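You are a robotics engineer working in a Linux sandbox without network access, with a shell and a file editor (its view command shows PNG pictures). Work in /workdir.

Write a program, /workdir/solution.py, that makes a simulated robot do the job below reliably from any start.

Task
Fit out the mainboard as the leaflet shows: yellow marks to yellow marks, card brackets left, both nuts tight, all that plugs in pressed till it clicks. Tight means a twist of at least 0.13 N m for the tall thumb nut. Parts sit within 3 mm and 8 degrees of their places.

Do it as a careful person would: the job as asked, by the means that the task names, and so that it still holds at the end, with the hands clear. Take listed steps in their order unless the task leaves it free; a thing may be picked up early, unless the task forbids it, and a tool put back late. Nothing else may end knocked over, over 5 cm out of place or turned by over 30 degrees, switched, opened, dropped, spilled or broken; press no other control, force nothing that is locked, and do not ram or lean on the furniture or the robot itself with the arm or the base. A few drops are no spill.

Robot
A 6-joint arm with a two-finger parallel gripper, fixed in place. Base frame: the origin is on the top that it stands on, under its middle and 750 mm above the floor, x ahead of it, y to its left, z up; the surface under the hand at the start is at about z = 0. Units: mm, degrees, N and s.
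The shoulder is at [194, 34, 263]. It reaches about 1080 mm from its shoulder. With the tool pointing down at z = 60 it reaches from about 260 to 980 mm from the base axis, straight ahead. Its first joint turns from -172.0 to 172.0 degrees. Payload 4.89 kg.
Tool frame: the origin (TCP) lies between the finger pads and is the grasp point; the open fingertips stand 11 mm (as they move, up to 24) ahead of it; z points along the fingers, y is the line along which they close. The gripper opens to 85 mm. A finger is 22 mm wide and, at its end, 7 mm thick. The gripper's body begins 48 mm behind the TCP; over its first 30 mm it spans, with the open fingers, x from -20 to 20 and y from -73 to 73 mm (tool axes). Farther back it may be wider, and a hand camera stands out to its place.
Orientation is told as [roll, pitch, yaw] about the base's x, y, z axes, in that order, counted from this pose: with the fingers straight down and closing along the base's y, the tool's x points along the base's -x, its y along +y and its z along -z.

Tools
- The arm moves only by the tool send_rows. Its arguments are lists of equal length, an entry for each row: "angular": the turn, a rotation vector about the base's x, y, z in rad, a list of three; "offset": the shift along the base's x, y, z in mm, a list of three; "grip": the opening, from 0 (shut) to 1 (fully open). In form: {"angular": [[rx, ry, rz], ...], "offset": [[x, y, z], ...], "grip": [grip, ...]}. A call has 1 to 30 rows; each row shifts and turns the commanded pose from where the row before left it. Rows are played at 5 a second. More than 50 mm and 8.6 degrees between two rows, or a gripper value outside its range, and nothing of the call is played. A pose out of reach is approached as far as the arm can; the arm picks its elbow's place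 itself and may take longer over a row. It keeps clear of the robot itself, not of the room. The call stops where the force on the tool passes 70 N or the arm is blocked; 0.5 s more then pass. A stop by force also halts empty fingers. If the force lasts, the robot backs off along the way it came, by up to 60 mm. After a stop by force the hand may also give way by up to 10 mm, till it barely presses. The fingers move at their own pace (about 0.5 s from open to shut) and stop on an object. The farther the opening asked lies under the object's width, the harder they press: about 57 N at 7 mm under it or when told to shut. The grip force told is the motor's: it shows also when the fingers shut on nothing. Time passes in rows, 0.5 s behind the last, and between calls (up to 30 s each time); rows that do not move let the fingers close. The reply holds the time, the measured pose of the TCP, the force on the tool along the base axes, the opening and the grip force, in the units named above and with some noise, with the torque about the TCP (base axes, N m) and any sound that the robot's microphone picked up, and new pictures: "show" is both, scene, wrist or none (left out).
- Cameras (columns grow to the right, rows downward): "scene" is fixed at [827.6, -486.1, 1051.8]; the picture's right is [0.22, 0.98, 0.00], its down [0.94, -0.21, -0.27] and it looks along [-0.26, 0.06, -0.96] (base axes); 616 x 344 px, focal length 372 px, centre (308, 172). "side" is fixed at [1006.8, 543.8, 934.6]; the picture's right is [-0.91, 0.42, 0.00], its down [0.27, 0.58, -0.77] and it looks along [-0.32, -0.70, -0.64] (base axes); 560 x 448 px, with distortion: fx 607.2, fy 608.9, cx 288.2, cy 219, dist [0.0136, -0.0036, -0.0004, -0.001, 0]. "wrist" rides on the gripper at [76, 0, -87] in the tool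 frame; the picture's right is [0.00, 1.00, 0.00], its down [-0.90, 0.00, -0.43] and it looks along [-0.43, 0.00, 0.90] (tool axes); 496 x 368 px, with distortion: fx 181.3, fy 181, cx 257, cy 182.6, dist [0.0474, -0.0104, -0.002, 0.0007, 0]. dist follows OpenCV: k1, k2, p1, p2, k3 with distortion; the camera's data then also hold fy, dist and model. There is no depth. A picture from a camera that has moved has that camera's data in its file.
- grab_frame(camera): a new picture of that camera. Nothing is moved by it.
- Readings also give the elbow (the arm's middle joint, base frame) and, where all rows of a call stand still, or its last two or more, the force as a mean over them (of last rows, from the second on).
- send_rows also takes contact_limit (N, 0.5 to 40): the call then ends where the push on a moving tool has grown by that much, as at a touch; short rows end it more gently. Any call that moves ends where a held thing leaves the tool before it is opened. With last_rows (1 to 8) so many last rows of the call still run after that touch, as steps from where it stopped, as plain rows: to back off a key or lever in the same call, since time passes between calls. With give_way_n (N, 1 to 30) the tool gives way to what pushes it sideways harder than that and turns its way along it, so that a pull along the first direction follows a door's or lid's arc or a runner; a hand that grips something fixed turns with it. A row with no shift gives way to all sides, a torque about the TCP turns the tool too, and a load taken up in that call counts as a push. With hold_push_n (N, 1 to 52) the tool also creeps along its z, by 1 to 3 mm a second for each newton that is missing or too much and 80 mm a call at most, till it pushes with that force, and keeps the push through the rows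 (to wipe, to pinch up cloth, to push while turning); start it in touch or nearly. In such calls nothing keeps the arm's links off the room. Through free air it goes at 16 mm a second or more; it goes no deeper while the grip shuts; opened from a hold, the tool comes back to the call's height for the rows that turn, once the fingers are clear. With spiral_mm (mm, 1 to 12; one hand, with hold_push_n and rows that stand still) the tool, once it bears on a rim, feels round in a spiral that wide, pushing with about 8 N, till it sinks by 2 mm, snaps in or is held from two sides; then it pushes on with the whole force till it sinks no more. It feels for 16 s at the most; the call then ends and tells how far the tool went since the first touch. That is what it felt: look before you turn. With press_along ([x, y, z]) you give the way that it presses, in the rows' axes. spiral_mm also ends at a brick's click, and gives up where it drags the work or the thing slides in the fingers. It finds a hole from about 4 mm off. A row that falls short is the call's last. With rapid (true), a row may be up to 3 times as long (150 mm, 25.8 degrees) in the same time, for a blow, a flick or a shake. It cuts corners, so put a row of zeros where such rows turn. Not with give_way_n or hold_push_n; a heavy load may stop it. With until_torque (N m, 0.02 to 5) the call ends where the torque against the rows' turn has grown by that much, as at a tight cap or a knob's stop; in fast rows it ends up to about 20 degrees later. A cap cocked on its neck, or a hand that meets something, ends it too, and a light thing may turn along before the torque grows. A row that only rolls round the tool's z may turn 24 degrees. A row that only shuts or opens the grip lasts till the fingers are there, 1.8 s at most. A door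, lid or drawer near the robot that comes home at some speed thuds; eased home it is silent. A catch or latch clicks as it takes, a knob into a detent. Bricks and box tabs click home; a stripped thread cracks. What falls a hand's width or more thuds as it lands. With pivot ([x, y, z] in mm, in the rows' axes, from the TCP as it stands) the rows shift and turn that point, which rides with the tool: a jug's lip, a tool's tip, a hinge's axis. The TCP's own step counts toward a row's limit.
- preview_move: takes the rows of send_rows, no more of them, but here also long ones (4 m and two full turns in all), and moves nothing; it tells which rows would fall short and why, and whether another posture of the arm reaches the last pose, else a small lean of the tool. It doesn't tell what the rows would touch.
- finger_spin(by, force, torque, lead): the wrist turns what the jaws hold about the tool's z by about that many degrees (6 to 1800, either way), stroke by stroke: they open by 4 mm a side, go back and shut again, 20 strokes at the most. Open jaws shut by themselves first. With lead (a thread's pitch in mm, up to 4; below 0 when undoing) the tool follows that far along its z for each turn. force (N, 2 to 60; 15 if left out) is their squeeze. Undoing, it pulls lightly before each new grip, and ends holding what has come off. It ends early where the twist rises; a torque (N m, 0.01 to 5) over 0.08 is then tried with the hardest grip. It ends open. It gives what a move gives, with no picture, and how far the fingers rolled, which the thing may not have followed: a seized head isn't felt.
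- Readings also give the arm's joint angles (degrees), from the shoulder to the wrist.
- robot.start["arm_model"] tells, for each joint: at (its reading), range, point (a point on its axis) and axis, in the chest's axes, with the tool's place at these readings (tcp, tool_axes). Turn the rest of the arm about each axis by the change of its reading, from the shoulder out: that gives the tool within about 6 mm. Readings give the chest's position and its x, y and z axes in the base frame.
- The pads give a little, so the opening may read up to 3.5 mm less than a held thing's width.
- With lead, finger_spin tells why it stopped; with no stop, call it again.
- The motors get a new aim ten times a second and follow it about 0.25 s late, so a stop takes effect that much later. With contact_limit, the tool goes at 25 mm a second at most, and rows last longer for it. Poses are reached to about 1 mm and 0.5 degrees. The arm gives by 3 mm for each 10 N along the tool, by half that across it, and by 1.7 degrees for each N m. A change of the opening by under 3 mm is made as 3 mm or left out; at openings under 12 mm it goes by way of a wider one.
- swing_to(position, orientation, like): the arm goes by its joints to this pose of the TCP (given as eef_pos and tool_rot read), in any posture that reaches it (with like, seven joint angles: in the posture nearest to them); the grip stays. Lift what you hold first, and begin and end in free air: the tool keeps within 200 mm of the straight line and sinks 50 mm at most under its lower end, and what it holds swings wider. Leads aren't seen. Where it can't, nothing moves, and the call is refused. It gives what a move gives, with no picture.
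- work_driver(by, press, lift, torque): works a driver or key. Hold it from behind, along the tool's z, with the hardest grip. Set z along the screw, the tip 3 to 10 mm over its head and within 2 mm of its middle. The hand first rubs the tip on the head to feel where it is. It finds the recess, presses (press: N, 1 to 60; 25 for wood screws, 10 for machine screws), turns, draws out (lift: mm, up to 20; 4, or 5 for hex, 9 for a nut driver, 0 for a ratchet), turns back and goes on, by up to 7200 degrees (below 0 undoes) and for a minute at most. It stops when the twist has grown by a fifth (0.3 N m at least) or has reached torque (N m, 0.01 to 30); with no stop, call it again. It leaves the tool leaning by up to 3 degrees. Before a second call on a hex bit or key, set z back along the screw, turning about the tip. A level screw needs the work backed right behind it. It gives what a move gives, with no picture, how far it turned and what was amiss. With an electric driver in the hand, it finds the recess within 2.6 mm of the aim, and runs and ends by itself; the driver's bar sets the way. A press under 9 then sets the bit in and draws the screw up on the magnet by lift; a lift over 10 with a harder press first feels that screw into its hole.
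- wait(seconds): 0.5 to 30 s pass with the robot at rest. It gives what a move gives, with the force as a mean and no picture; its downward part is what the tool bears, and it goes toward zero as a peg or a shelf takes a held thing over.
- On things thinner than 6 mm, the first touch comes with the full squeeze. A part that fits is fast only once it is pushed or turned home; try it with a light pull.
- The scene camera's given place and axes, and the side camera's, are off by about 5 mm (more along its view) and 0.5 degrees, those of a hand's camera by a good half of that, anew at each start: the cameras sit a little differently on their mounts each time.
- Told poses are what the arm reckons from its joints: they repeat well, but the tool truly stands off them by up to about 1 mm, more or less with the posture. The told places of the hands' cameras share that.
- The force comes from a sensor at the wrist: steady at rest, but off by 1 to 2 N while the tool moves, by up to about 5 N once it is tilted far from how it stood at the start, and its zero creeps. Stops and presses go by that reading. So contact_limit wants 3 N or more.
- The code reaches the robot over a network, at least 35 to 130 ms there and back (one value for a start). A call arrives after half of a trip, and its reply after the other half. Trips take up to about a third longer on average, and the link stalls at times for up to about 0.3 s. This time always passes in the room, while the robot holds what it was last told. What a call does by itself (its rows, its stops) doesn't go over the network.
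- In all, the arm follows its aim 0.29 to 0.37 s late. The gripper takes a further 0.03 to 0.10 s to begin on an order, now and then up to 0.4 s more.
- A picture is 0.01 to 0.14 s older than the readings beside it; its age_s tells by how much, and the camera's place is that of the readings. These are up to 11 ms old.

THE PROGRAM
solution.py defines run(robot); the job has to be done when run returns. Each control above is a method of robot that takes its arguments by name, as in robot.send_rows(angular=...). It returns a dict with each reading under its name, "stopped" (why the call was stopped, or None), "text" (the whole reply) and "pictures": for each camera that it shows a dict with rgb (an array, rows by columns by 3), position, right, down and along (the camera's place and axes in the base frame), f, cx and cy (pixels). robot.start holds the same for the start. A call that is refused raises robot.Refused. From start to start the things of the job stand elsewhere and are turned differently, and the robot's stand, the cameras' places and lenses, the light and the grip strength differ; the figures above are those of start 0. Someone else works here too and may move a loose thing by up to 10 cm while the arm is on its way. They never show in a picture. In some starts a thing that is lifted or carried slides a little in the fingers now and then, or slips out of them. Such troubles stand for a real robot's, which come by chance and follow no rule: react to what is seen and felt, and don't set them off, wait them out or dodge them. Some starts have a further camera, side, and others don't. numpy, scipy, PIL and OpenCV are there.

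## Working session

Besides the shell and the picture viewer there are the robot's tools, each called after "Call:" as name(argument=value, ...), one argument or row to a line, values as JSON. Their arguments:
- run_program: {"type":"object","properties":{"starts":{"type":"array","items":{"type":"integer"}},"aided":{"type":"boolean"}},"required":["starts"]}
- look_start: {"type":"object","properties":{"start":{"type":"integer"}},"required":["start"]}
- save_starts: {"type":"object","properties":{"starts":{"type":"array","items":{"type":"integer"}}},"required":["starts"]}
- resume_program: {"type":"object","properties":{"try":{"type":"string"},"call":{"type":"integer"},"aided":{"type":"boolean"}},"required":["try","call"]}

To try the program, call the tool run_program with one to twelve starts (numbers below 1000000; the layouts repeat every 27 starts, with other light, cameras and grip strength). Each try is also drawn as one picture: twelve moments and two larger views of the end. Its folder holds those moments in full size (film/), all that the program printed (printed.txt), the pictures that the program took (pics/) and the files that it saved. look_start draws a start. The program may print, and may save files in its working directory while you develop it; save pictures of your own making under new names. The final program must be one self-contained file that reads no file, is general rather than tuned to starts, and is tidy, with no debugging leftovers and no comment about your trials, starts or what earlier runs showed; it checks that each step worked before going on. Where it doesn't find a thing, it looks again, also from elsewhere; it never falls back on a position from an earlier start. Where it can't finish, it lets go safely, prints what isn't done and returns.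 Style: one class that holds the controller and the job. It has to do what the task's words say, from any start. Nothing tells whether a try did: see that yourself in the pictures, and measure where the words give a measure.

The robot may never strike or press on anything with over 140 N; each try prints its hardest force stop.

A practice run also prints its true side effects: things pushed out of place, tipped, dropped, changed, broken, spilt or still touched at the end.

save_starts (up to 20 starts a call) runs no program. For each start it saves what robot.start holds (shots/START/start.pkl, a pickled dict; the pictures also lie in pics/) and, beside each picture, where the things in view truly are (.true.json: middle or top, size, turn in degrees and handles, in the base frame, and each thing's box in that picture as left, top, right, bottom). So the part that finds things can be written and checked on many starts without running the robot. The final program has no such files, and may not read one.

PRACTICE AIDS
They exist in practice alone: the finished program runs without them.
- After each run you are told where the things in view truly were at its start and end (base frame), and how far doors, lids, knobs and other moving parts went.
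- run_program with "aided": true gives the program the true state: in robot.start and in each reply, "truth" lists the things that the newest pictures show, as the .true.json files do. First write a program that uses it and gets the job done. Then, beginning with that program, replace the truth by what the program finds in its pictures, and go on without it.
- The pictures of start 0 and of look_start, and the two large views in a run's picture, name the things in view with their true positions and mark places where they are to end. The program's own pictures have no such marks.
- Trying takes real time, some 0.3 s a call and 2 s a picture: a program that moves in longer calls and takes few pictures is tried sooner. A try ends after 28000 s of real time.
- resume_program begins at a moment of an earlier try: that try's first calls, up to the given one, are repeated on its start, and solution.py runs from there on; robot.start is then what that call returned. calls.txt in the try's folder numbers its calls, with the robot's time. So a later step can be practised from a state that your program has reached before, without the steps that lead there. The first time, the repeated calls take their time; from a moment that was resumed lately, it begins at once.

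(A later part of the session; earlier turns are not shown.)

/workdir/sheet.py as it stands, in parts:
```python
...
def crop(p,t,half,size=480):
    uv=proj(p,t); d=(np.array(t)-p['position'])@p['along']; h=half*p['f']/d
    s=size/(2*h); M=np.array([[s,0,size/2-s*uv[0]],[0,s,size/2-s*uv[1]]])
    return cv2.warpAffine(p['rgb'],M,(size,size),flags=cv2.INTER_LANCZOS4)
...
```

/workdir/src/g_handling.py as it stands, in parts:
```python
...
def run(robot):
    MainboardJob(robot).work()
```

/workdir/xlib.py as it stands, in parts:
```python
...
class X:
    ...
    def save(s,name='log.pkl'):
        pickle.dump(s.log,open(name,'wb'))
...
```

Call:
run_program(
  starts=[200,201,202,203],
)

```text
start 200: the program ran to its end; ended at 1382 s after 439 calls; force stops 0; side effects: none; picture: runs/020_start200/film.png
truly, at the start (base frame, mm): mainboard middle [575.0, -312.0, 28.0], turned 87.0 degrees; processor middle [711.0, -679.0, 26.0], turned -180.0 degrees; socket frame middle [711.0, -620.0, 27.0], turned 90.0 degrees; heat sink middle [781.0, -440.0, 22.0], turned -180.0 degrees; spacer middle [739.0, -142.0, 13.0], turned -13.0 degrees; spacer middle [749.0, -244.0, 13.0], turned -162.0 degrees; memory stick middle [551.0, -107.0, 32.0], turned 90.0 degrees; memory stick middle [551.0, -69.0, 32.0], turned 90.0 degrees; memory stick middle [551.0, -31.0, 32.0], turned 90.0 degrees; memory stick middle [551.0, 7.0, 32.0], turned 90.0 degrees; graphics card middle [496.0, -651.0, 52.0], turned 90.0 degrees; sound card middle [552.0, -663.0, 52.0], turned 90.0 degrees; network card middle [607.0, -683.0, 52.0], turned 90.0 degrees; beeper middle [658.0, 20.0, 13.0], turned -114.0 degrees; power switch middle [611.0, 149.0, 7.0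], turned -166.0 degrees; boot stick middle [686.0, -35.0, 36.0], turned 90.0 degrees
truly, at the end (base frame, mm): mainboard middle [576.0, -311.0, 28.0], turned 87.0 degrees; processor middle [520.0, -308.0, 28.0], turned 86.0 degrees; socket frame middle [519.0, -308.0, 26.0], turned 87.0 degrees; heat sink middle [520.0, -308.0, 46.0], turned 87.0 degrees; spacer middle [468.0, -305.0, 29.0], turned 159.0 degrees; spacer middle [572.0, -311.0, 29.0], turned 135.0 degrees; memory stick middle [524.0, -366.0, 41.0], turned 87.0 degrees; memory stick middle [523.0, -392.0, 41.0], turned 87.0 degrees; memory stick middle [531.0, -250.0, 41.0], turned 87.0 degrees; memory stick middle [533.0, -225.0, 41.0], turned 87.0 degrees; graphics card middle [619.0, -358.0, 61.0], turned 87.0 degrees; sound card middle [657.0, -372.0, 61.0], turned 87.0 degrees; network card middle [684.0, -394.0, 61.0], turned 87.0 degrees; beeper middle [684.0, -246.0, 33.0], turned -93.0 degrees; power switch middle [686.0, -214.0, 34.0], turned -93.0 degrees; boot stick middle [640.0, -209.0, 45.0], turned 87.0 degrees
The processor is fitted.
The spacer is fitted.
The spacer is fitted.
The socket frame is fitted.
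The heat sink is fitted.
The thumb nut is fitted.
The thumb nut is fitted.
The fan is fitted.
The memory stick is fitted.
The memory stick is fitted.
The memory stick is fitted.
The memory stick is fitted.
The coin cell is fitted.
The chipset cooler is fitted.
The boot stick is fitted.
The power switch is fitted.
The beeper is fitted.
The graphics card is fitted.
The sound card is fitted.
The network card is fitted.

start 201: the program ran to its end; ended at 1407 s after 433 calls; force stops 0; side effects: none; picture: runs/020_start201/film.png
truly, at the start (base frame, mm): mainboard middle [486.0, -411.0, 28.0], turned -92.0 degrees; processor middle [611.0, -779.0, 26.0], turned -180.0 degrees; socket frame middle [611.0, -720.0, 27.0], turned 90.0 degrees; heat sink middle [681.0, -540.0, 22.0], turned -180.0 degrees; spacer middle [693.0, -293.0, 21.0], turned 71.0 degrees; spacer middle [733.0, -444.0, 13.0], turned 66.0 degrees; memory stick middle [451.0, -207.0, 32.0], turned 90.0 degrees; memory stick middle [451.0, -169.0, 32.0], turned 90.0 degrees; memory stick middle [451.0, -131.0, 32.0], turned 90.0 degrees; memory stick middle [451.0, -93.0, 32.0], turned 90.0 degrees; graphics card middle [396.0, -751.0, 52.0], turned 90.0 degrees; sound card middle [452.0, -763.0, 52.0], turned 90.0 degrees; network card middle [507.0, -783.0, 52.0], turned 90.0 degrees; beeper middle [651.0, -105.0, 13.0], turned 58.0 degrees; power switch middle [631.0, -62.0, 13.0], turned 86.0 degrees; boot stick middle [586.0, -135.0, 36.0], turned 90.0 degrees
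truly, at the end (base frame, mm): mainboard middle [486.0, -411.0, 28.0], turned -92.0 degrees; processor middle [543.0, -413.0, 28.0], turned -92.0 degrees; socket frame middle [543.0, -413.0, 26.0], turned -92.0 degrees; heat sink middle [542.0, -414.0, 46.0], turned 88.0 degrees; spacer middle [594.0, -414.0, 29.0], turned -21.0 degrees; spacer middle [491.0, -411.0, 29.0], turned -26.0 degrees; memory stick middle [536.0, -355.0, 41.0], turned -92.0 degrees; memory stick middle [537.0, -329.0, 41.0], turned -92.0 degrees; memory stick middle [532.0, -471.0, 41.0], turned -92.0 degrees; memory stick middle [531.0, -496.0, 41.0], turned -92.0 degrees; graphics card middle [442.0, -366.0, 61.0], turned -92.0 degrees; sound card middle [403.0, -352.0, 61.0], turned -92.0 degrees; network card middle [376.0, -331.0, 61.0], turned -92.0 degrees; beeper middle [380.0, -480.0, 33.0], turned -92.0 degrees; power switch middle [379.0, -512.0, 34.0], turned -92.0 degrees; boot stick middle [425.0, -515.0, 45.0], turned -92.0 degrees
The processor is fitted.
The spacer is fitted.
The spacer is fitted.
The socket frame is fitted.
Setback with the heat sink: it is not where it was.
The heat sink is fitted.
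The thumb nut is fitted.
The thumb nut is fitted.
The fan is fitted.
The memory stick is fitted.
The memory stick is fitted.
The memory stick is fitted.
The memory stick is fitted.
The coin cell is fitted.
The chipset cooler is fitted.
The boot stick is fitted.
The power switch is fitted.
The beeper is fitted.
The graphics card is fitted.
The sound card is fitted.
The network card is fitted.

start 202: the program ran to its end; ended at 1399 s after 422 calls; force stops 0; side effects: none; picture: runs/020_start202/film.png
truly, at the start (base frame, mm): mainboard middle [546.0, -400.0, 28.0], turned 90.0 degrees; processor middle [661.0, -729.0, 26.0], turned -180.0 degrees; socket frame middle [661.0, -670.0, 27.0], turned 90.0 degrees; heat sink middle [731.0, -490.0, 22.0], turned -180.0 degrees; spacer middle [588.0, -223.0, 13.0], turned -87.0 degrees; spacer middle [547.0, -205.0, 13.0], turned -65.0 degrees; memory stick middle [501.0, -157.0, 32.0], turned 90.0 degrees; memory stick middle [501.0, -119.0, 32.0], turned 90.0 degrees; memory stick middle [501.0, -81.0, 32.0], turned 90.0 degrees; memory stick middle [501.0, -43.0, 32.0], turned 90.0 degrees; graphics card middle [446.0, -701.0, 52.0], turned 90.0 degrees; sound card middle [502.0, -713.0, 52.0], turned 90.0 degrees; network card middle [557.0, -733.0, 52.0], turned 90.0 degrees; beeper middle [635.0, -36.0, 14.0], turned -103.0 degrees; power switch middle [644.0, 69.0, 10.0], turned -36.0 degrees; boot stick middle [636.0, -85.0, 36.0], turned 90.0 degrees
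truly, at the end (base frame, mm): mainboard middle [546.0, -400.0, 28.0], turned 90.0 degrees; processor middle [490.0, -399.0, 28.0], turned 90.0 degrees; socket frame middle [491.0, -400.0, 26.0], turned 90.0 degrees; heat sink middle [490.0, -399.0, 46.0], turned 90.0 degrees; spacer middle [543.0, -399.0, 29.0], turned 60.0 degrees; spacer middle [438.0, -400.0, 29.0], turned 55.0 degrees; memory stick middle [498.0, -458.0, 41.0], turned 90.0 degrees; memory stick middle [498.0, -484.0, 41.0], turned 90.0 degrees; memory stick middle [498.0, -342.0, 41.0], turned 90.0 degrees; memory stick middle [498.0, -316.0, 41.0], turned 90.0 degrees; graphics card middle [592.0, -444.0, 61.0], turned 90.0 degrees; sound card middle [631.0, -456.0, 61.0], turned 90.0 degrees; network card middle [659.0, -476.0, 61.0], turned 90.0 degrees; beeper middle [650.0, -328.0, 33.0], turned 93.0 degrees; power switch middle [650.0, -296.0, 34.0], turned 90.0 degrees; boot stick middle [604.0, -294.0, 45.0], turned 90.0 degrees
The processor is fitted.
The spacer is fitted.
The spacer is fitted.
The socket frame is fitted.
The heat sink is fitted.
The thumb nut is fitted.
The thumb nut is fitted.
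The fan is fitted.
The memory stick is fitted.
The memory stick is fitted.
The memory stick is fitted.
The memory stick is fitted.
The coin cell is fitted.
The chipset cooler is fitted.
The boot stick is fitted.
Setback with the power switch: it is not where it was.
The power switch is fitted.
The beeper is fitted.
The graphics card is fitted.
The sound card is fitted.
The network card is fitted.

start 203: the program ran to its end; ended at 1325 s after 420 calls; force stops 0; side effects: none; picture: runs/020_start203/film.png
truly, at the start (base frame, mm): mainboard middle [496.0, -350.0, 28.0], turned 90.0 degrees; processor middle [611.0, -679.0, 26.0], turned 180.0 degrees; socket frame middle [611.0, -620.0, 27.0], turned 90.0 degrees; heat sink middle [681.0, -440.0, 22.0], turned 180.0 degrees; spacer middle [405.0, -185.0, 13.0], turned 49.0 degrees; spacer middle [723.0, -352.0, 13.0], turned -56.0 degrees; memory stick middle [451.0, -107.0, 32.0], turned 90.0 degrees; memory stick middle [451.0, -69.0, 32.0], turned 90.0 degrees; memory stick middle [451.0, -31.0, 32.0], turned 90.0 degrees; memory stick middle [451.0, 7.0, 32.0], turned 90.0 degrees; graphics card middle [396.0, -651.0, 52.0], turned 90.0 degrees; sound card middle [452.0, -663.0, 52.0], turned 90.0 degrees; network card middle [507.0, -683.0, 52.0], turned 90.0 degrees; beeper middle [423.0, 74.0, 13.0], turned 66.0 degrees; power switch middle [610.0, 125.0, 7.0], turned 48.0 degrees; boot stick middle [586.0, -35.0, 36.0], turned 90.0 degrees
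truly, at the end (base frame, mm): mainboard middle [496.0, -350.0, 28.0], turned 90.0 degrees; processor middle [441.0, -350.0, 28.0], turned 90.0 degrees; socket frame middle [440.0, -350.0, 26.0], turned 90.0 degrees; heat sink middle [440.0, -350.0, 46.0], turned 90.0 degrees; spacer middle [389.0, -350.0, 29.0], turned -11.0 degrees; spacer middle [492.0, -350.0, 29.0], turned 32.0 degrees; memory stick middle [448.0, -408.0, 41.0], turned 90.0 degrees; memory stick middle [448.0, -434.0, 41.0], turned 90.0 degrees; memory stick middle [448.0, -292.0, 41.0], turned 90.0 degrees; memory stick middle [448.0, -266.0, 41.0], turned 90.0 degrees; graphics card middle [542.0, -394.0, 61.0], turned 90.0 degrees; sound card middle [581.0, -407.0, 61.0], turned 90.0 degrees; network card middle [609.0, -427.0, 61.0], turned 90.0 degrees; beeper middle [600.0, -279.0, 33.0], turned -91.0 degrees; power switch middle [600.0, -247.0, 34.0], turned 90.0 degrees; boot stick middle [554.0, -245.0, 45.0], turned 90.0 degrees
The processor is fitted.
The spacer is fitted.
The spacer is fitted.
The socket frame is fitted.
The heat sink is fitted.
The thumb nut is fitted.
The thumb nut is fitted.
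The fan is fitted.
The memory stick is fitted.
The memory stick is fitted.
The memory stick is fitted.
The memory stick is fitted.
The coin cell is fitted.
The chipset cooler is fitted.
The boot stick is fitted.
The power switch is fitted.
The beeper is fitted.
The graphics card is fitted.
The sound card is fitted.
The network card is fitted.
```

```bash
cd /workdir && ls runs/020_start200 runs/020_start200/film
```

```text
runs/020_start200:
calls.txt
film
film.png
pics
printed.txt
solution.py

runs/020_start200/film:
00_0s.png
01_38s.png
02_63s.png
03_135s.png
04_170s.png
05_247s.png
06_310s.png
07_536s.png
08_735s.png
09_1015s.png
10_1199s.png
11_1382s.png
```

View /workdir/runs/020_start200/film.png

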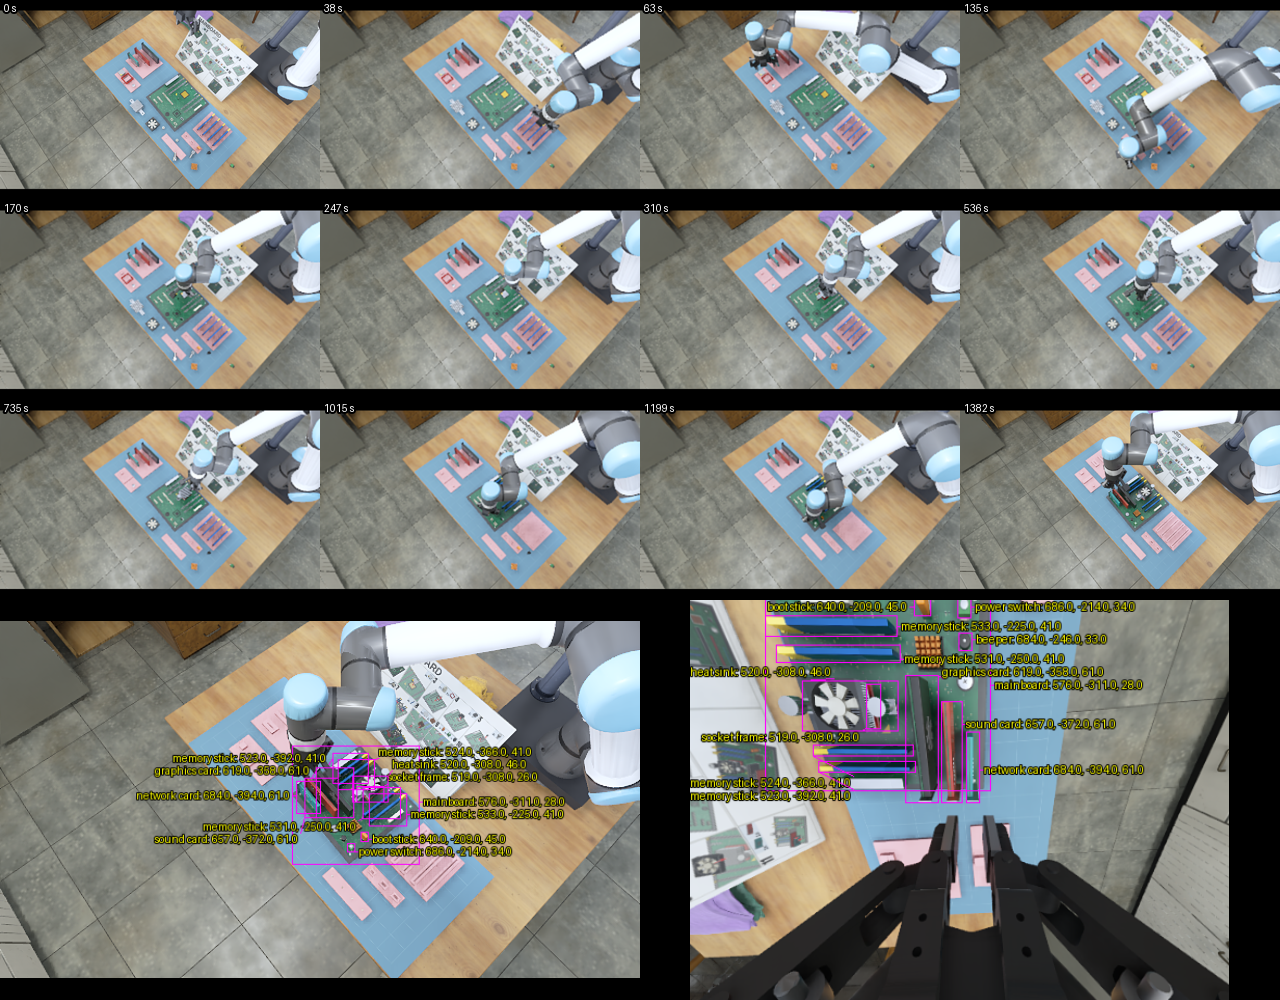

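```bash
cd /workdir && cat > ends.py <<'E'
"ends.py out run...: the last two board pictures of each run side by side"
import sys,glob,cv2,numpy as np
from PIL import Image
out=[]
for r in sys.argv[2:]:
    im=Image.open(f'runs/{r}/film.png').convert('RGB'); a=np.array(im.crop((690,600,1230,1000)))
    fs=sorted(glob.glob(f'runs/{r}/pics/*_wrist.png'))
    b=cv2.resize(np.array(Image.open(fs[-3]).convert('RGB'))[20:300,60:438],(540,400),interpolation=cv2.INTER_CUBIC)
    t=np.vstack([a,b]); cv2.putText(t,r,(5,420),0,.7,(255,0,0),2); out.append(t)
Image.fromarray(np.hstack(out)).save(sys.argv[1])
E
python ends.py v/e020.png 020_start201 020_start202 020_start203
```

```text
(no output)
```

View /workdir/v/e020.png

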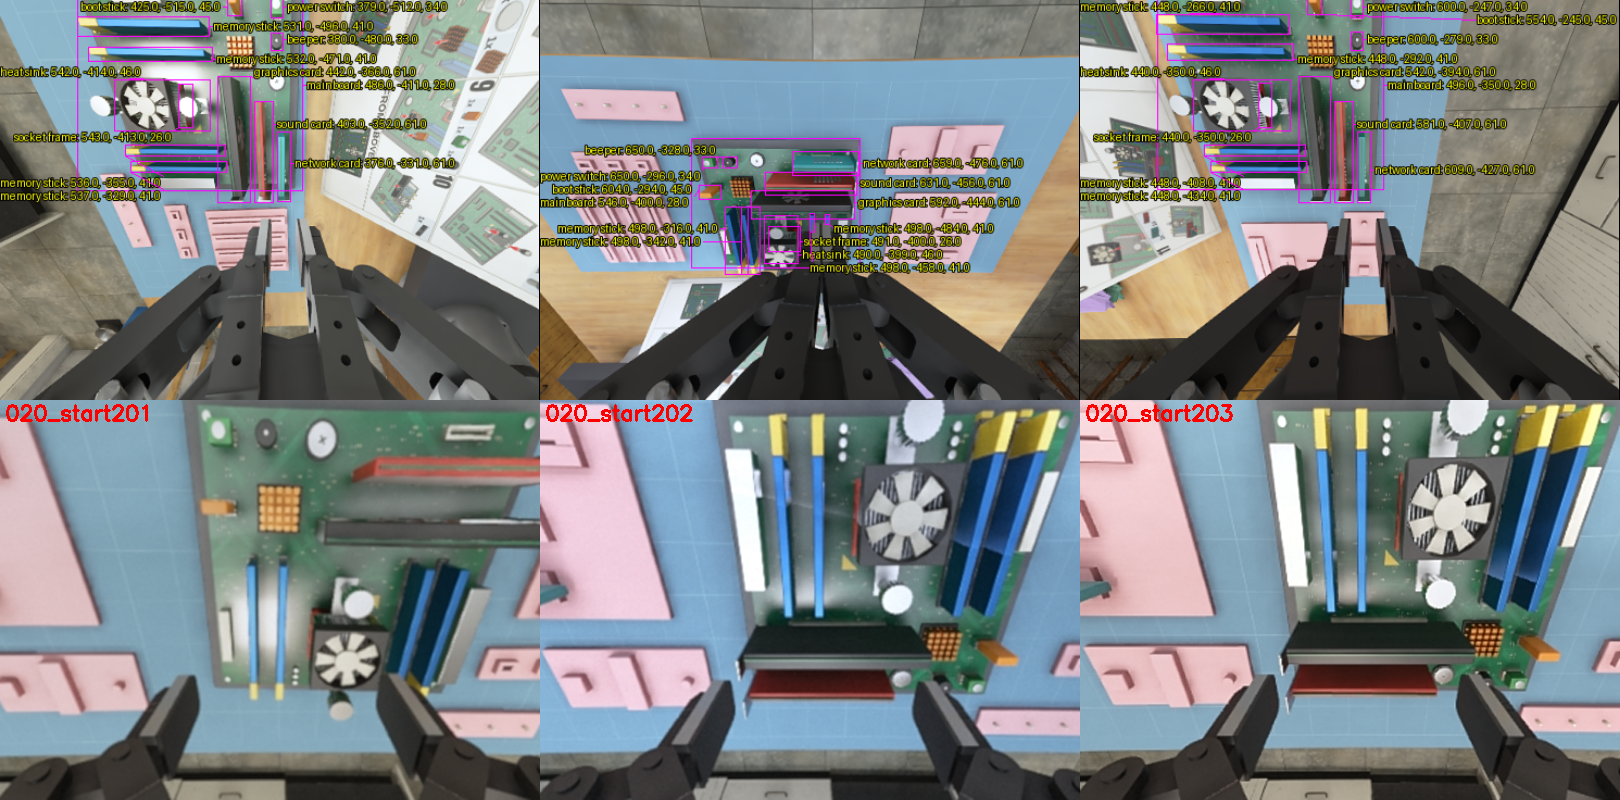

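```bash
cd /workdir && grep -A1 finger_spin runs/018_start109/log.txt | cut -c1-700 | head -14; grep -h "finger_spin" runs/018*/log.txt runs/019*/log.txt | grep -i torque | sed 's/.*->//' | cut -c1-260 | grep -v "^ None" | head -20; grep -h -o "'heard': '[^']*'" runs/01[89]*/log.txt | sort | uniq -c
```

```text
[164 574s]    finger_spin {'by': 1800, 'force': 15, 'torque': 0.2, 'lead': 0.8} -> None REL [-0.07  0.16  1.74] [  -0.5    0.6 -160. ] F [0.2, -0.1, -0.5] T [0.04, 0.04, 0.0] w 31.2 {'mean force': [0.55, 0.05, -0.52], 'fingers rolled': 1060.0, 'strokes': 7}
[164 574s] clock: 573.7 | eef_pos: [548.8, -362.6, 90.4] | tool_rot: [-0.2, -0.2, 163.8] | wrist_force: [0.2, -0.1, -0.5] | mean force: [0.55, 0.05, -0.52] | ft_torque: [0.04, 0.04, 0.0] | grip_width: 31.2 | grip_force: 0.0 | joint angles: [-49.3, 32.6, 0.0, 104.7, 137.1, 89.9, 146.9] | elbow: [215.0, -168.8, 620.9] | chest position: [0.1, 0.2, 263.2] | chest axes: [[1.0, 0.0, 0.0], [0.0, 1.0, 0.0], [0.0, 0.0, 1.0]] | fingers rolled: 1060.0 | strokes: 7
--
[166 644s]    finger_spin {'by': 1800, 'force': 15, 'torque': 0.2, 'lead': 0.8} -> None REL [-0.67  0.26 -1.06] [  -1.     0.5 -159.8] F [0.2, 0.1, -0.5] T [-0.01, 0.03, 0.02] w 31.2 {'mean force': [0.2, 0.25, -0.51], 'fingers rolled': 1080.0, 'strokes': 7}
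[166 644s] clock: 643.7 | eef_pos: [548.5, -362.4, 87.6] | tool_rot: [0.0, -0.5, 164.0] | wrist_force: [0.2, 0.1, -0.5] | mean force: [0.2, 0.25, -0.51] | ft_torque: [-0.01, 0.03, 0.02] | grip_width: 31.2 | grip_force: 0.0 | joint angles: [-49.2, 32.9, 0.0, 104.7, 137.2, 90.3, 146.8] | elbow: [216.1, -169.9, 619.9] | chest position: [0.1, 0.2, 263.2] | chest axes: [[1.0, 0.0, 0.0], [0.0, 1.0, 0.0], [0.0, 0.0, 1.0]] | fingers rolled: 1080.0 | strokes: 7
--
[168 665s]    finger_spin {'by': 1800, 'force': 15, 'torque': 0.2, 'lead': 0.8} -> the twist at the wrist rose to the torque asked for REL [-0.34  0.36  2.14] [-0.3 -0.7 -5.8] F [-0.2, 0.1, -0.6] T [0.01, -0.03, 0.01] w 31.6 {'mean force': [-0.22, 0.08, -0.62], 'fingers rolled': 10.0, 'strokes': 2}
[168 665s] clock: 665.1 | eef_pos: [548.1, -362.2, 90.8] | tool_rot: [0.2, -0.4, -42.0] | wrist_force: [-0.2, 0.1, -0.6] | mean force: [-0.22, 0.08, -0.62] | ft_torque: [0.01, -0.03, 0.01] | grip_width: 31.6 | grip_force: 0.1 | joint angles: [-49.4, 32.3, 0.0, 105.4, 138.0, 89.7, -7.4] | elbow: [213.1, -168.0, 621.9] | chest position: [0.1, 0.2, 263.2] | chest axes: [[1.0, 0.0, 0.0], [0.0, 1.0, 0.0], [0.0, 0.0, 1.0]] | fingers rolled: 10.0 | strokes: 2 | stopped: the twist at the wrist rose to the torque asked for
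--
[194 784s]    finger_spin {'by': 1800, 'force': 15, 'torque': 0.2, 'lead': 0.8} -> None REL [ 0.68 -0.21  1.37] [   0.7   -0.2 -170.4] F [0.2, -0.3, -0.6] T [0.05, 0.01, -0.02] w 31.6 {'mean force': [0.15, -0.39, -0.67], 'fingers rolled': 1070.0, 'strokes': 7}
[194 784s] clock: 784.1 | eef_pos: [652.7, -366.2, 90.0] | tool_rot: [0.0, 0.7, 169.0] | wrist_force: [0.2, -0.3, -0.6] | mean force: [0.15, -0.39, -0.67] | ft_torque: [0.05, 0.01, -0.02] | grip_width: 31.6 | grip_force: 0.0 | joint angles: [-42.9, 41.2, 0.0, 88.7, 130.6, 89.6, 148.1] | elbow: [269.9, -186.0, 582.9] | chest position: [0.1, 0.2, 263.2] | chest axes: [[1.0, 0.0, 0.0], [0.0, 1.0, 0.0], [0.0, 0.0, 1.0]] | fingers rolled: 1070.0 | strokes: 7
--
[196 854s]    finger_spin {'by': 1800, 'force': 15, 'torque': 0.2, 'lead': 0.8} -> None REL [-0.6  -0.34 -0.93] [  -1.3   -0.2 -170.5] F [-0.5, 0.0, -0.3] T [0.01, -0.09, -0.01] w 31.6 {'mean force': [-0.43, -0.09, -0.15], 'fingers rolled': 1080.0, 'strokes': 7}
[196 854s] clock: 854.0 | eef_pos: [652.6, -366.2, 87.7] | tool_rot: [0.4, -0.6, 168.9] | wrist_force: [-0.5, 0.0, -0.3] | mean force: [-0.43, -0.09, -0.15] | ft_torque: [0.01, -0.09, -0.01] | grip_width: 31.6 | grip_force: 0.0 | joint angles: [-42.6, 41.8, 0.0, 87.7, 129.2, 90.6, 148.6] | elbow: [272.9, -186.8, 580.0] | chest position: [0.1, 0.2, 263.2] | chest axes: [[1.0, 0.0, 0.0], [0.0, 1.0, 0.0], [0.0, 0.0, 1.0]] | fingers rolled: 1080.0 | strokes: 7
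 the twist at the wrist rose to the torque asked for REL [-0.34  0.36  2.14] [-0.3 -0.7 -5.8] F [-0.2, 0.1, -0.6] T [0.01, -0.03, 0.01] w 31.6 {'mean force': [-0.22, 0.08, -0.62], 'fingers rolled': 10.0, 'strokes': 2}
 the twist at the wrist rose to the torque asked for REL [-0.23  0.2   2.36] [ -0.1  -0.2 -17.6] F [-0.4, 0.2, 0.0] T [-0.02, -0.08, 0.0] w 31.6 {'mean force': [-0.64, 0.22, -0.02], 'fingers rolled': 19.0, 'strokes': 2}
 the twist at the wrist rose to the torque asked for REL [-0.61  0.55  1.26] [ 0.  -0.3 -9.6] F [-0.5, -0.2, -0.2] T [0.03, -0.05, -0.01] w 31.5 {'mean force': [-0.56, -0.1, 0.03], 'fingers rolled': 200.0, 'strokes': 4}
 the twist at the wrist rose to the torque asked for REL [-0.66  0.29  1.69] [   0.3    0.5 -136.7] F [-0.2, -0.5, 0.1] T [0.1, -0.04, 0.0] w 31.5 {'mean force': [0.09, -0.69, 0.1], 'fingers rolled': 126.0, 'strokes': 3}
 the twist at the wrist rose to the torque asked for REL [1.06 0.41 1.97] [   0.2   -0.  -129. ] F [-0.7, -0.4, 0.1] T [0.07, -0.1, 0.0] w 31.6 {'mean force': [-0.76, -0.24, 0.13], 'fingers rolled': 127.0, 'strokes': 3}
 the twist at the wrist rose to the torque asked for REL [-0.65 -0.52  1.54] [-0.5  0.2 37.6] F [-0.6, -0.8, -0.2] T [0.13, -0.07, -0.01] w 31.6 {'mean force': [-0.64, -0.5, 0.03], 'fingers rolled': 308.0, 'strokes': 4}
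 the twist at the wrist rose to the torque asked for REL [0.84 0.9  1.63] [   0.2   -0.4 -126.4] F [0.7, -1.0, -0.9] T [0.15, 0.1, -0.01] w 31.7 {'mean force': [0.82, -1.08, -0.57], 'fingers rolled': 127.0, 'strokes': 3}
 the twist at the wrist rose to the torque asked for REL [-0.19  1.57  1.87] [  -0.    -0.2 -133.2] F [-0.1, 0.2, -0.3] T [-0.02, -0.01, 0.0] w 31.7 {'mean force': [0.03, 0.1, -0.43], 'fingers rolled': 127.0, 'strokes': 3}
 the twist at the wrist rose to the torque asked for REL [0.15 1.71 1.16] [  -0.1   -0.2 -131.5] F [0.3, 0.7, -0.7] T [-0.11, 0.05, 0.0] w 31.2 {'mean force': [0.12, 0.6, -0.5], 'fingers rolled': 127.0, 'strokes': 3}
 the twist at the wrist rose to the torque asked for REL [-0.06  0.09  1.58] [ -0.4  -0.7 -20.2] F [0.2, 0.2, -0.7] T [-0.04, 0.04, 0.02] w 31.7 {'mean force': [0.17, 0.08, -0.83], 'fingers rolled': 181.0, 'strokes': 4}
 the twist at the wrist rose to the torque asked for REL [-1.35 -0.17  0.75] [  -0.3   -0.3 -132.4] F [0.6, -1.7, 0.0] T [0.24, 0.1, 0.01] w 31.1 {'mean force': [0.37, -1.77, -0.22], 'fingers rolled': 1027.0, 'strokes': 8}
 the twist at the wrist rose to the torque asked for REL [ 0.26 -0.07  2.04] [ 0.2  0.6 -7.3] F [-0.3, -0.1, -0.1] T [0.0, -0.06, -0.01] w 31.6 {'mean force': [-0.32, -0.03, -0.2], 'fingers rolled': 0.0, 'strokes': 2}
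     64 'heard': 'snap'
      1 'heard': 'thud'
```

```bash
cd /workdir && cat src/c_finding.py
```

```text
# ---------------------------------------------------------------- finding things

# Each tint's hue and how far it may stray (degrees), and its ranges of saturation and brightness.
TINTS = {
    "mat": (203, 14, (0.15, 0.48), (0.33, 2)),
    "wood": (34, 10, (0.20, 0.56), (0.40, 2)),
    "pink": (352, 24, (0.08, 0.42), (0.36, 2)),
    "blue": (220, 16, (0.42, 2), (0.20, 2)),
    "yellow": (50, 13, (0.20, 2), (0.50, 2)),
    "green": (138, 30, (0.16, 2), (0.15, 2)),
    "red": (3, 12, (0.42, 2), (0.25, 2)),
    "orange": (26, 14, (0.44, 2), (0.35, 2)),
    "copper": (36, 24, (0.15, 2), (0.08, 2)),
    "teal": (178, 16, (0.22, 2), (0.15, 2)),
    "white": (0, 360, (-1, 0.14), (0.52, 2)),
    "dark": (0, 360, (-1, 0.45), (-1, 0.46)),
}
COLOURS = {"mat": (143, 183, 205), "pink": (243, 206, 210), "green": (125, 175, 145),
           "wood": (207, 172, 120), "white": (225, 225, 220), "yellow": (240, 215, 120), None: (140, 142, 142)}
DIRECTIONS = 8
MAP_PITCH = 2.5
BOARD_REACH = 145.0
TALL = 24.0
SURE = 0.45
LOOSE = [2, 2, 2, 12, 12, 12]


def within(values, low, high, softness):
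    return np.clip(np.minimum(values - low, high - values) / softness + 0.5, 0, 1)


def tint_map(view, tint):
    """How well each pixel has a tint. What is none of the backgrounds counts as metal."""
    if tint not in view.cache:
        if tint == "metal":
            found = 1 - np.max([tint_map(view, name) for name in ("mat", "wood", "pink", "green")], 0)
        else:
            smooth = cv2.GaussianBlur(view.image, (0, 0), 0.6) / 255
            hue, saturation, brightness = cv2.split(cv2.cvtColor(smooth, cv2.COLOR_RGB2HSV))
            middle, stray, saturations, brightnesses = TINTS[tint]
            found = (within(wrap(hue - middle), -stray, stray, 8)
                     * within(saturation, *saturations, 0.07)
                     * within(brightness, *brightnesses, 0.14))
        view.cache[tint] = found.astype(np.float32)
    return view.cache[tint]


def edge_maps(view):
    """For each direction, how much more than is usual nearby an edge faces that way at a pixel."""
    if "edges" not in view.cache:
        smooth = cv2.GaussianBlur(view.image, (0, 0), 0.7)
        dx, dy = (cv2.Sobel(smooth, cv2.CV_32F, k, 1 - k) / 8 for k in (1, 0))
        xx, xy, yy = (dx * dx).sum(-1), (dx * dy).sum(-1), (dy * dy).sum(-1)
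        power = xx + yy + 1e-6
        crest = power / (power + 30) * power / ndimage.maximum_filter(power, 3)
        maps = []
        for angle in np.arange(DIRECTIONS) * np.pi / DIRECTIONS:
            cos, sin = float(np.cos(angle)), float(np.sin(angle))
            facing = crest * ((xx * cos * cos + 2 * xy * cos * sin + yy * sin * sin) / power) ** 3
            maps.append(cv2.GaussianBlur(facing, (0, 0), 0.6) - 0.6 * cv2.blur(facing, (13, 13)))
        view.cache["edges"] = np.vstack(maps)
    return view.cache["edges"]


def match(view, model, middle, reach, pitch):
    """The likeliest flat pose of a large model within reach of a point, by its colours alone."""
    def chroma(image):
        return np.float32(image / (image.sum(-1, keepdims=True) + 30))

    def square(half):
        steps = np.arange(-int(half / pitch), int(half / pitch) + 1) * pitch
        return np.stack(np.meshgrid(steps, steps, [0.0]), -1)[:, :, 0]

    grid = square(model.radius) + model.middle
    drawing, covered = np.zeros(grid.shape), np.zeros(grid.shape[:2], bool)
    for solid in sorted(model.solids, key=lambda solid: solid.middle[2] + solid.half[2]):
        grid[..., 2] = solid.middle[2]
        inside = distance([solid], grid) < 0
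        drawing[inside], covered[inside] = COLOURS[solid.tint], True
    drawing = (chroma(drawing) - chroma(drawing)[covered].mean(0)) * covered[..., None]
    pixels = project(view, ground := square(reach + model.radius) + middle)
    picture = chroma(sample(cv2.GaussianBlur(view.image, (0, 0), 1), pixels))
    picture[~framed(view, pixels)] = np.median(chroma(view.image), (0, 1))
    best, half = Record(score=-1.0), len(grid) // 2
    for yaw in np.arange(0, 360, 3.0):
        spin = cv2.getRotationMatrix2D((half, half), -yaw, 1)
        turned, mask = (cv2.warpAffine(np.float32(layer), spin, grid.shape[:2])
                        for layer in (drawing, covered))
        scores = cv2.matchTemplate(picture - picture.mean((0, 1)), turned, cv2.TM_CCOEFF_NORMED,
                                   mask=np.uint8(mask > 0.5))
        scores[~(np.abs(scores) < 1)] = 0
        row, column = np.unravel_index(scores.argmax(), scores.shape)
        if scores[row, column] > best.score:
            pose = place(*ground[row + half, column + half], yaw) @ shift(*-model.middle[:2])
            best = Record(pose=pose, score=float(scores[row, column]))
    return best


def calibrate(views, board):
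    """The board's pose and the hand camera's offset from its told place, from views all round.

    The board is taken to lie level, at the height given.
    """
    def moved(values):
        return nudged(board, np.r_[values[:2], 0, 0, 0, values[2]]), nudged(np.eye(4), values[3:])

    def misses(values):
        pose, mount = moved(values)
        return np.concatenate(
            [np.linalg.solve(fit.spread, difference(
                fit.pose @ centring, view.pose @ inverse(view.told @ mount) @ pose @ centring))
             for view, fit in zip(views, fits)] + [values[3:] / (4, 4, 4, 0.3, 0.3, 0.3)])

    centring, values = shift(*BOARD.middle), np.zeros(9)
    for astray, reach in ((26, (5, 3)), (8, (5, 3)), (0, (3, 2)), (0, (1.5,))):
        pose, mount = moved(values)
        for view in views:
            view.pose = view.told @ mount
        starts = [best_shift([view], BOARD, pose, lattice(astray, 1.5), ()).pose for view in views]
        fits = [fit_edges([view], BOARD, start, [5, 5, 3, 1, 1, 2], reach) for view, start in zip(views, starts)]
        values = optimize.least_squares(misses, values, loss="soft_l1", f_scale=5).x
    pose, mount = moved(values)
    for view in views:
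        view.pose = view.told @ mount
    return Record(pose=pose, mount=mount, score=min(fit.score for fit in fits))


def paint(view, model, pose, others=()):
    """Points spread over the model as it shows, each one's solid, and -1 for those just around."""
    corners = project(view, carry(pose, model.corners))
    size = view.image.shape[1::-1]
    low, high = np.clip(corners.min(0), 0, size), np.clip(corners.max(0), 0, size)
    if corners.min() < -5000:
        low, high = np.zeros(2), np.array(size)
    pitch = max(np.sqrt(np.prod(high - low + 2) / (8 * model.radius + 60)), 1.0)
    margin = 3 * pitch
    grid = np.stack(np.meshgrid(*(np.arange(a - margin, b + margin, pitch)
                                  for a, b in zip(low, high))), -1)
    back = inverse(pose)
    eye, rays = carry(back, view.pose[:3, 3]), sight(view, grid) @ pose[:3, :3]
    depth, owner = np.full(len(rays), np.inf), np.full(len(rays), -2)
    for number, solid in enumerate(model.solids):
        starts = np.broadcast_to(eye - solid.middle, rays.shape)
        enter, leave = crossing(solid.round, solid.half, starts, rays)
        if solid.bore is not None:
            free_from, free_to = crossing(solid.round, np.r_[solid.bore, 1e4], starts, rays)
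            enter = np.where((free_from < enter) & (enter < free_to), free_to, enter)
        hit = (enter < leave) & (enter < depth)
        depth[hit], owner[hit] = enter[hit], number
    inside = (owner >= 0).reshape(grid.shape[:2])
    gap = ndimage.distance_transform_edt(~inside).ravel()
    around = (gap * pitch > 1.2) & (gap < 2.9)
    depth[around], owner[around] = length(eye - model.middle), -1
    points = carry(pose, eye + rays[owner > -2] * depth[owner > -2, None])
    seen = in_sight(view, points, others)
    return points[seen], owner[owner > -2][seen]


def lattice(across, step, heights=(0,)):
    """Level shifts of up to a distance, at some heights."""
    steps = np.arange(-int(across / step), int(across / step) + 1) * step
    grid = np.stack(np.meshgrid(steps, steps, heights), -1).reshape(-1, 3)
    return grid[length(grid[:, :2]) <= across + 1e-6]


def likeness(views, model, pose, shifts=np.zeros((1, 3)), others=()):
    """How well the pictures' edges and their colours bear out the model, for each shift of it."""
    def shifted(view, points):
        moves = pixel_rates(view, points).reshape(-1, 3) @ shifts.T
        pixels = project(view, points)[:, None] + moves.reshape(-1, 2, len(shifts)).swapaxes(1, 2)
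        return np.clip(pixels, 0, np.subtract(view.image.shape[1::-1], 1))

    edge_sum, edge_share = np.zeros(len(shifts)), 10.0
    tints = {solid.tint for solid in model.solids} - {None} | {"new"}
    inside, around = {tint: [] for tint in tints}, {tint: [] for tint in tints}
    for view in views:
        edges = visible_edges(view, model, pose, others)
        if len(edges) < 4:
            continue
        points, _, normals, shares = drawn(view, edges[::len(edges) // 400 + 1], pose)
        layers = np.round(np.arctan2(normals[:, 1], normals[:, 0]) / np.pi * DIRECTIONS) % DIRECTIONS
        pixels = shifted(view, points)
        pixels[..., 1] += layers[:, None] * len(view.image)
        edge_sum += shares @ sample(edge_maps(view), pixels)
        edge_share += shares.sum()
        points, owners = paint(view, model, pose, others)
        pixels = shifted(view, points)
        for tint in tints if "new" in view.cache else tints - {"new"}:
            numbers = [n for n, solid in enumerate(model.solids) if tint in (solid.tint, "new")]
            inside[tint].append(sample(tint_map(view, tint), pixels[np.isin(owners, numbers)]))
            around[tint].append(sample(tint_map(view, tint), pixels[owners == -1]))
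    colour_sum, colour_share = np.zeros(len(shifts)), 2.0
    for tint in tints:
        if inside[tint]:
            on, off = np.vstack(inside[tint]), np.vstack(around[tint])
            share = np.sqrt(len(on)) * (2 if tint == "new" else 1)
            colour_sum += share * (on.sum(0) / max(len(on), 1) - 0.7 * off.sum(0) / max(len(off), 1))
            colour_share += share
    return edge_sum / edge_share, colour_sum / colour_share


def best_shift(views, model, pose, shifts, others):
    edges, colours = likeness(views, model, pose, shifts, others)
    scores = edges + colours / 2
    return Record(score=scores.max(), pose=shift(*shifts[scores.argmax()]) @ pose)


def climb(views, model, pose, others):
    """Turns and shifts a pose, in ever smaller steps, for as long as the pictures agree better."""
    levers = np.sqrt((model.half ** 2).sum() - model.half ** 2)
    for step in np.array([0.3, 0.15]) * min(levers.min(), 25):
        shifts = lattice(step, step / 2, np.linspace(-step, step, 5))
        best = best_shift(views, model, pose, shifts, others)
        for _ in range(5):
            for axis, side in product(range(3), PAIR):
                swing = np.r_[0, 0, 0, np.degrees(side * step / levers[axis]) * best.pose[:3, axis]]
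                turned = nudged(best.pose, swing, carry(best.pose, model.middle))
                best = max(best, best_shift(views, model, turned, shifts, others),
                           key=lambda trial: trial.score)
            if best.pose is pose:
                break
            pose = best.pose
    return pose


def search(views, model, poses, shifts, doubt, others=(), keep=4, climbing=False):
    """The best fit among the poses, each tried with all the shifts and the best few refined."""
    others = in_the_way(views, others, carry(poses[0], model.middle), model.radius + length(shifts).max())
    trials = [best_shift(views, model, pose, shifts, others) for pose in poses]
    fits = []
    for trial in sorted(trials, key=lambda trial: -trial.score)[:keep]:
        pose = climb(views, model, trial.pose, others) if climbing else trial.pose
        fit = fit_edges(views, model, pose, doubt, (3, 2, 1.5), others)
        fit.edges, fit.colours = np.ravel(likeness(views, model, fit.pose, others=others))
        fit.merit = min((fit.score + fit.edges + fit.colours / 2) / 2, 0.15 + 1.2 * fit.colours)
        fit.rank = fit.merit + 0.08 * np.log(fit.seen + 1)
        fits.append(fit)
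    return max(fits, key=lambda fit: fit.rank)


def fit_in_hand(view, model, pose, pivot, slack, others=()):
    """Where a held part is: as it was gripped, unless the picture shows that it slid or swung.

    It slides downward between the pads and swings about the pivot; slack tells how far it may also
    have crept in other directions. All that shows in the edges that run across the picture.
    """
    view, axes = Record(**vars(view) | dict(stress=0.85)), view.tool[:3, :3]
    closing = axes[:, 1]
    down = unit(closing * closing[2] - UP)
    drops, drifts = (grid.ravel() for grid in np.meshgrid(
        np.arange(-4, 14.1, 0.5), np.arange(-6, 7) * slack / 2))
    shifts = np.outer(drops, down) + np.outer(drifts, np.cross(closing, down))
    costs = (0.003 * drops + 0.001 * np.maximum(drops - 5, 0) ** 2
             + 0.01 * (np.maximum(-drops, 0) + np.abs(drifts)) / slack)
    trials = []
    for angle in range(-18, 19, 2):
        swung = nudged(pose, np.r_[0, 0, 0, angle * closing], pivot)
        scores = likeness([view], model, swung, shifts, others)[0] - costs
        cost = costs[scores.argmax()] + 0.003 * abs(angle) / slack
        trials.append((scores.max() + costs[scores.argmax()] - cost, 2.2 * cost + 0.1,
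                       shift(*shifts[scores.argmax()]) @ swung))
    doubt = np.kron(np.eye(2), axes) * [slack, 0.3, slack, 0.3, 2 * slack, 0.5]
    fits = []
    for _, cost, start in [(0, 0, pose)] + sorted(trials, key=lambda trial: -trial[0])[:3]:
        fit = fit_edges([view], model, start, doubt, (2, 1.5), others)
        fit.rank = fit.score + likeness([view], model, fit.pose, others=others)[0][0] - cost
        fits.append(fit)
    return max(fits, key=lambda fit: fit.rank)


def lying_poses(kind, askew=False):
    """Poses, with its middle at the origin, in which a part may lie on a face or lean askew."""
    model = kind.model
    period = 360 / kind.ways if kind.ways else 1
    step = np.clip(320 / model.radius, 5, 22.5)
    roll_steps = {22: 90, 45: 45, 68: 30, 90: 30} if askew else {0: 360, 68: 90, 90: 90}
    if not askew and model.half[2] < 0.6 * model.half[:2].min():
        roll_steps = {0: 360}
    if not kind.flips:
        roll_steps |= {180 - pitch: rolls for pitch, rolls in roll_steps.items()}
    poses = []
    for pitch, rolls in roll_steps.items():
        for roll in np.arange(0, period, rolls):
            tipped = turn("y", pitch) @ turn("z", roll) @ shift(*-model.middle)
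            if np.ptp(carry(tipped, model.corners)[:, 2]) < 85:
                yaws = np.arange(0, 360 if pitch % 180 else period, step)
                poses += [turn("z", yaw) @ tipped for yaw in yaws]
    return poses


def resting_on(model, pose, spot):
    """The pose with the model's middle over a spot and its lowest point level with that."""
    middle = carry(pose, model.middle)
    return shift(*spot - (*middle[:2], carry(pose, model.corners)[:, 2].min())) @ pose


def upright(kind, pose):
    """Of the poses that look alike for a part that has no right way up, the one with z upward."""
    if kind.flips and pose[2, 2] < 0:
        return pose @ shift(z=2 * kind.model.middle[2]) @ turn("x", 180)
    return pose


def plus_side_up(views, pose):
    """The pose of the coin cell, turned over if need be so that its z axis leaves the marked face."""
    over = pose @ shift(z=2 * CELL.model.middle[2]) @ turn("x", 180)
    if pose[2, 2] < 0:
        pose, over = over, pose
    marks = []
    for view in views:
        middle, around = (sample(view.image, project(view, carry(pose, points))).mean(-1) for points in (
            lattice(1.5, 0.5, [3.2]), outline(True, (0, 0), (5.5,), 3.2)[:, :3]))
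        marks.append(1 - middle.min() / np.median(around))
    return pose if max(marks) > 0.06 else over


def skirts_found(views, pose):
    """Of the poses in which the fan's frame looks the same, the one that has its skirts right.

    One of the seven white blades points to a skirt. Skirts that stand up show dark beside the frame.
    """
    frame, _, skirt, _ = FAN.model.solids
    points = np.stack(np.meshgrid((-29.2, 29.2), np.arange(-30, 31), np.arange(-5, 5.8, 0.5)), -1).reshape(-1, 3)
    outside = np.maximum(np.abs(points[:, 1]) - skirt.half[1], -points[:, 2])

    def blades(pose):
        total = 0.0
        for view in views:
            facing = unit(carry(inverse(pose), view.pose[:3, 3]) - frame.middle)[2]
            ring = outline(True, (0, 0), (20,), frame.middle[2] + 3.7 * np.sign(facing))[:, :3]
            shades = sample(view.image, project(view, carry(pose, ring))).mean(-1)
            total += abs(facing) * shades @ np.cos(7 * np.arctan2(ring[:, 1], ring[:, 0]))
        return total

    def skirts(pose):
        total, count = 0.0, 100
        for view in views:
            rays = points - carry(inverse(pose), view.pose[:3, 3])
            enter, leave = crossing(False, frame.half + 0.8, points - frame.middle, rays)
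            beside = (enter > leave) & in_sight(view, carry(pose, points))
            shades = np.log(sample(view.image, project(view, carry(pose, points))).max(-1) + 10)
            on, off = shades[beside & (outside < -1)], shades[beside & (outside > 2)]
            if min(len(on), len(off)) > 20:
                total, count = total + len(on) * (np.median(off) - np.median(on)), count + len(on)
        return total / count + 0.06 * pose[2, 2]

    pose = max((pose @ turn("z", yaw) for yaw in range(0, 360, 90)), key=blades)
    return max(pose, pose @ shift(*2 * frame.middle) @ turn("x", 180), key=skirts)


def keep_roll(part, pose, always=False):
    """A new pose for a round part, without the turn about its own axis that a fit may add."""
    if part.kind.ways and not always:
        return pose
    return pose @ turn("z", -heading((inverse(part.pose) @ pose)[:3, 0]))


def is_at(kind, pose, goal, way, angle):
    """Whether a part is within a distance and an angle of a pose, or of one that looks alike."""
    miss = inverse(goal) @ upright(kind, pose)
    twist = wrap(heading(miss[:3, 0]), 360 / kind.ways) if kind.ways and not kind.play else 0
    return (length(carry(miss, kind.model.middle) - kind.model.middle) < way
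            and max(lean(miss), abs(twist)) < angle)


def nearest(views, point, count):
    """Those of the views that show a point best."""
    showing = [view for view in views if in_sight(view, point[None])[0]]
    ranked = sorted(showing, key=lambda view: length(view.pose[:3, 3] - point))
    return [view for view in ranked[:count] if unit(view.pose[:3, 3] - point)[2] > 0.6]


def oddness(colours, surface):
    """How little each colour looks like those on a surface near it, shadows allowed for."""
    total = colours.sum(-1, keepdims=True) + 30
    looks = np.float32(np.concatenate([colours / total / 0.035, np.log(total) / 0.6], -1))
    usual = overall = np.median(looks[surface], 0)
    for _ in range(2):
        plain = np.float32(surface & (length(looks - usual) < 1.2))
        usual = ((cv2.GaussianBlur(looks * plain[..., None], (0, 0), 8) + 0.02 * overall)
                 / (cv2.GaussianBlur(plain, (0, 0), 8)[..., None] + 0.02))
    return np.clip(2 * length(looks - usual) - 1, 0, 1)


def odd_spots(views, mat, others, size):
    """The places on table, mat and holders that show an unknown thing of a size, with their strengths.

    The views are laid over each other at two heights: for flat things and for tall ones.
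    """
    steps = np.arange(-560, 560, MAP_PITCH), np.arange(-252, 180, MAP_PITCH)
    grid = np.stack(np.meshgrid(*steps, [HOLDER_LEVEL + 0.1]), -1)[:, :, 0]
    on_holder = distance(SLABS.solids, grid) < 0.5
    points = carry(mat, grid)
    tallies = np.zeros((2, *on_holder.shape, 2), np.float32)
    for view in views:
        eye = carry(inverse(mat), view.pose[:3, 3])
        rays = unit(grid - eye)
        ground = grid - rays * grid[..., 2:] / rays[..., 2:]
        beyond = (np.abs(ground - MAT.middle) - MAT.half)[..., :2]
        seen = (rays[..., 2] < -0.76) & ((beyond[..., 1] < -1) | (ground[..., 1] > 0))
        seen[seen] = in_sight(view, points[seen], others)
        if not seen.any():
            continue
        window = ndimage.find_objects(seen.astype(int))[0]
        seen, off_mat, bare = seen[window], beyond[window].max(-1) > 0, ~on_holder[window]
        colours, odd = sample(view.image, project(view, points[window])), np.ones(seen.shape)
        for surface in (~bare, bare & off_mat, bare & ~off_mat):
            if (surface & seen).sum() > 60:
                near = ndimage.binary_dilation(surface, iterations=2)
                odd[near] = np.minimum(odd, oddness(colours, surface & seen))[near]
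            else:
                seen &= ~surface
        weight = ndimage.binary_erosion(seen) * rays[window][..., 2] ** 8
        tally = np.zeros_like(tallies[0])
        tally[window] = np.stack([weight * ndimage.grey_opening(odd * seen, 3), weight], -1)
        under = tuple((eye - grid[0, 0])[:2] / MAP_PITCH)
        raising = cv2.getRotationMatrix2D(under, 0, 1 - TALL / (eye[2] - HOLDER_LEVEL))
        tallies += tally, cv2.warpAffine(tally, raising, on_holder.shape[::-1])
    odd = (tallies[..., 0] / (tallies[..., 1] + 0.03)).max(0) * np.where(on_holder, 0.7, 1)
    return peaks(odd[..., None], points - (HOLDER_LEVEL + 0.1) * UP, size, 0.12)


def mark_changes(view, before, level):
    """Gives a view the tint "new" where it differs from an earlier one from about the same place."""
    grid = np.stack(np.meshgrid(*map(np.arange, view.image.shape[1::-1])), -1)
    pixels = project(before, on_level(view, grid, level)).reshape(grid.shape)
    now, then = (cv2.GaussianBlur(image, (0, 0), 0.8) + 1
                 for image in (view.image, sample(before.image, pixels, cv2.INTER_CUBIC)))
    then *= np.median(now / then, (0, 1))
    shade = np.clip((now * then).sum(-1) / (then * then).sum(-1), 0.78, 1.12)
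    slack = 5 + 0.02 * length(then) + 0.5 * length(np.hypot(*np.gradient(then, axis=(0, 1))))
    view.cache["new"] = np.float32(np.clip(length(now - shade[..., None] * then) / slack - 1, 0, 1))
    return view


def new_spots(views, board, size):
    """The places on the board where such views show a new thing of a size, with their strengths."""
    steps = np.arange(-BOARD_REACH, BOARD_REACH, MAP_PITCH)
    points = carry(board, np.stack(np.meshgrid(steps, steps, np.arange(0, 65, 8)), -1))
    seen = [in_sight(view, points.reshape(-1, 3)).reshape(points.shape[:-1]) for view in views]
    new = [sample(ndimage.grey_opening(view.cache["new"], 3), project(view, points)) for view in views]
    return peaks(np.mean(np.multiply(new, seen), 0), points[:, :, 0], size, 0.25)


def peaks(layers, points, size, least):
    """The points under which a stack of maps has a blot of a size, each behind its strength."""
    blur = max(0.3 * size, 3.5) / MAP_PITCH
    strength = ndimage.gaussian_filter(layers, (blur, blur, 0)).max(-1)
    strength += 0.05 * ndimage.gaussian_filter(strength, 2 * blur)
    tops = (strength == ndimage.maximum_filter(strength, 7)) & (strength > least)
    return list(zip(strength[tops], points[tops]))
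```

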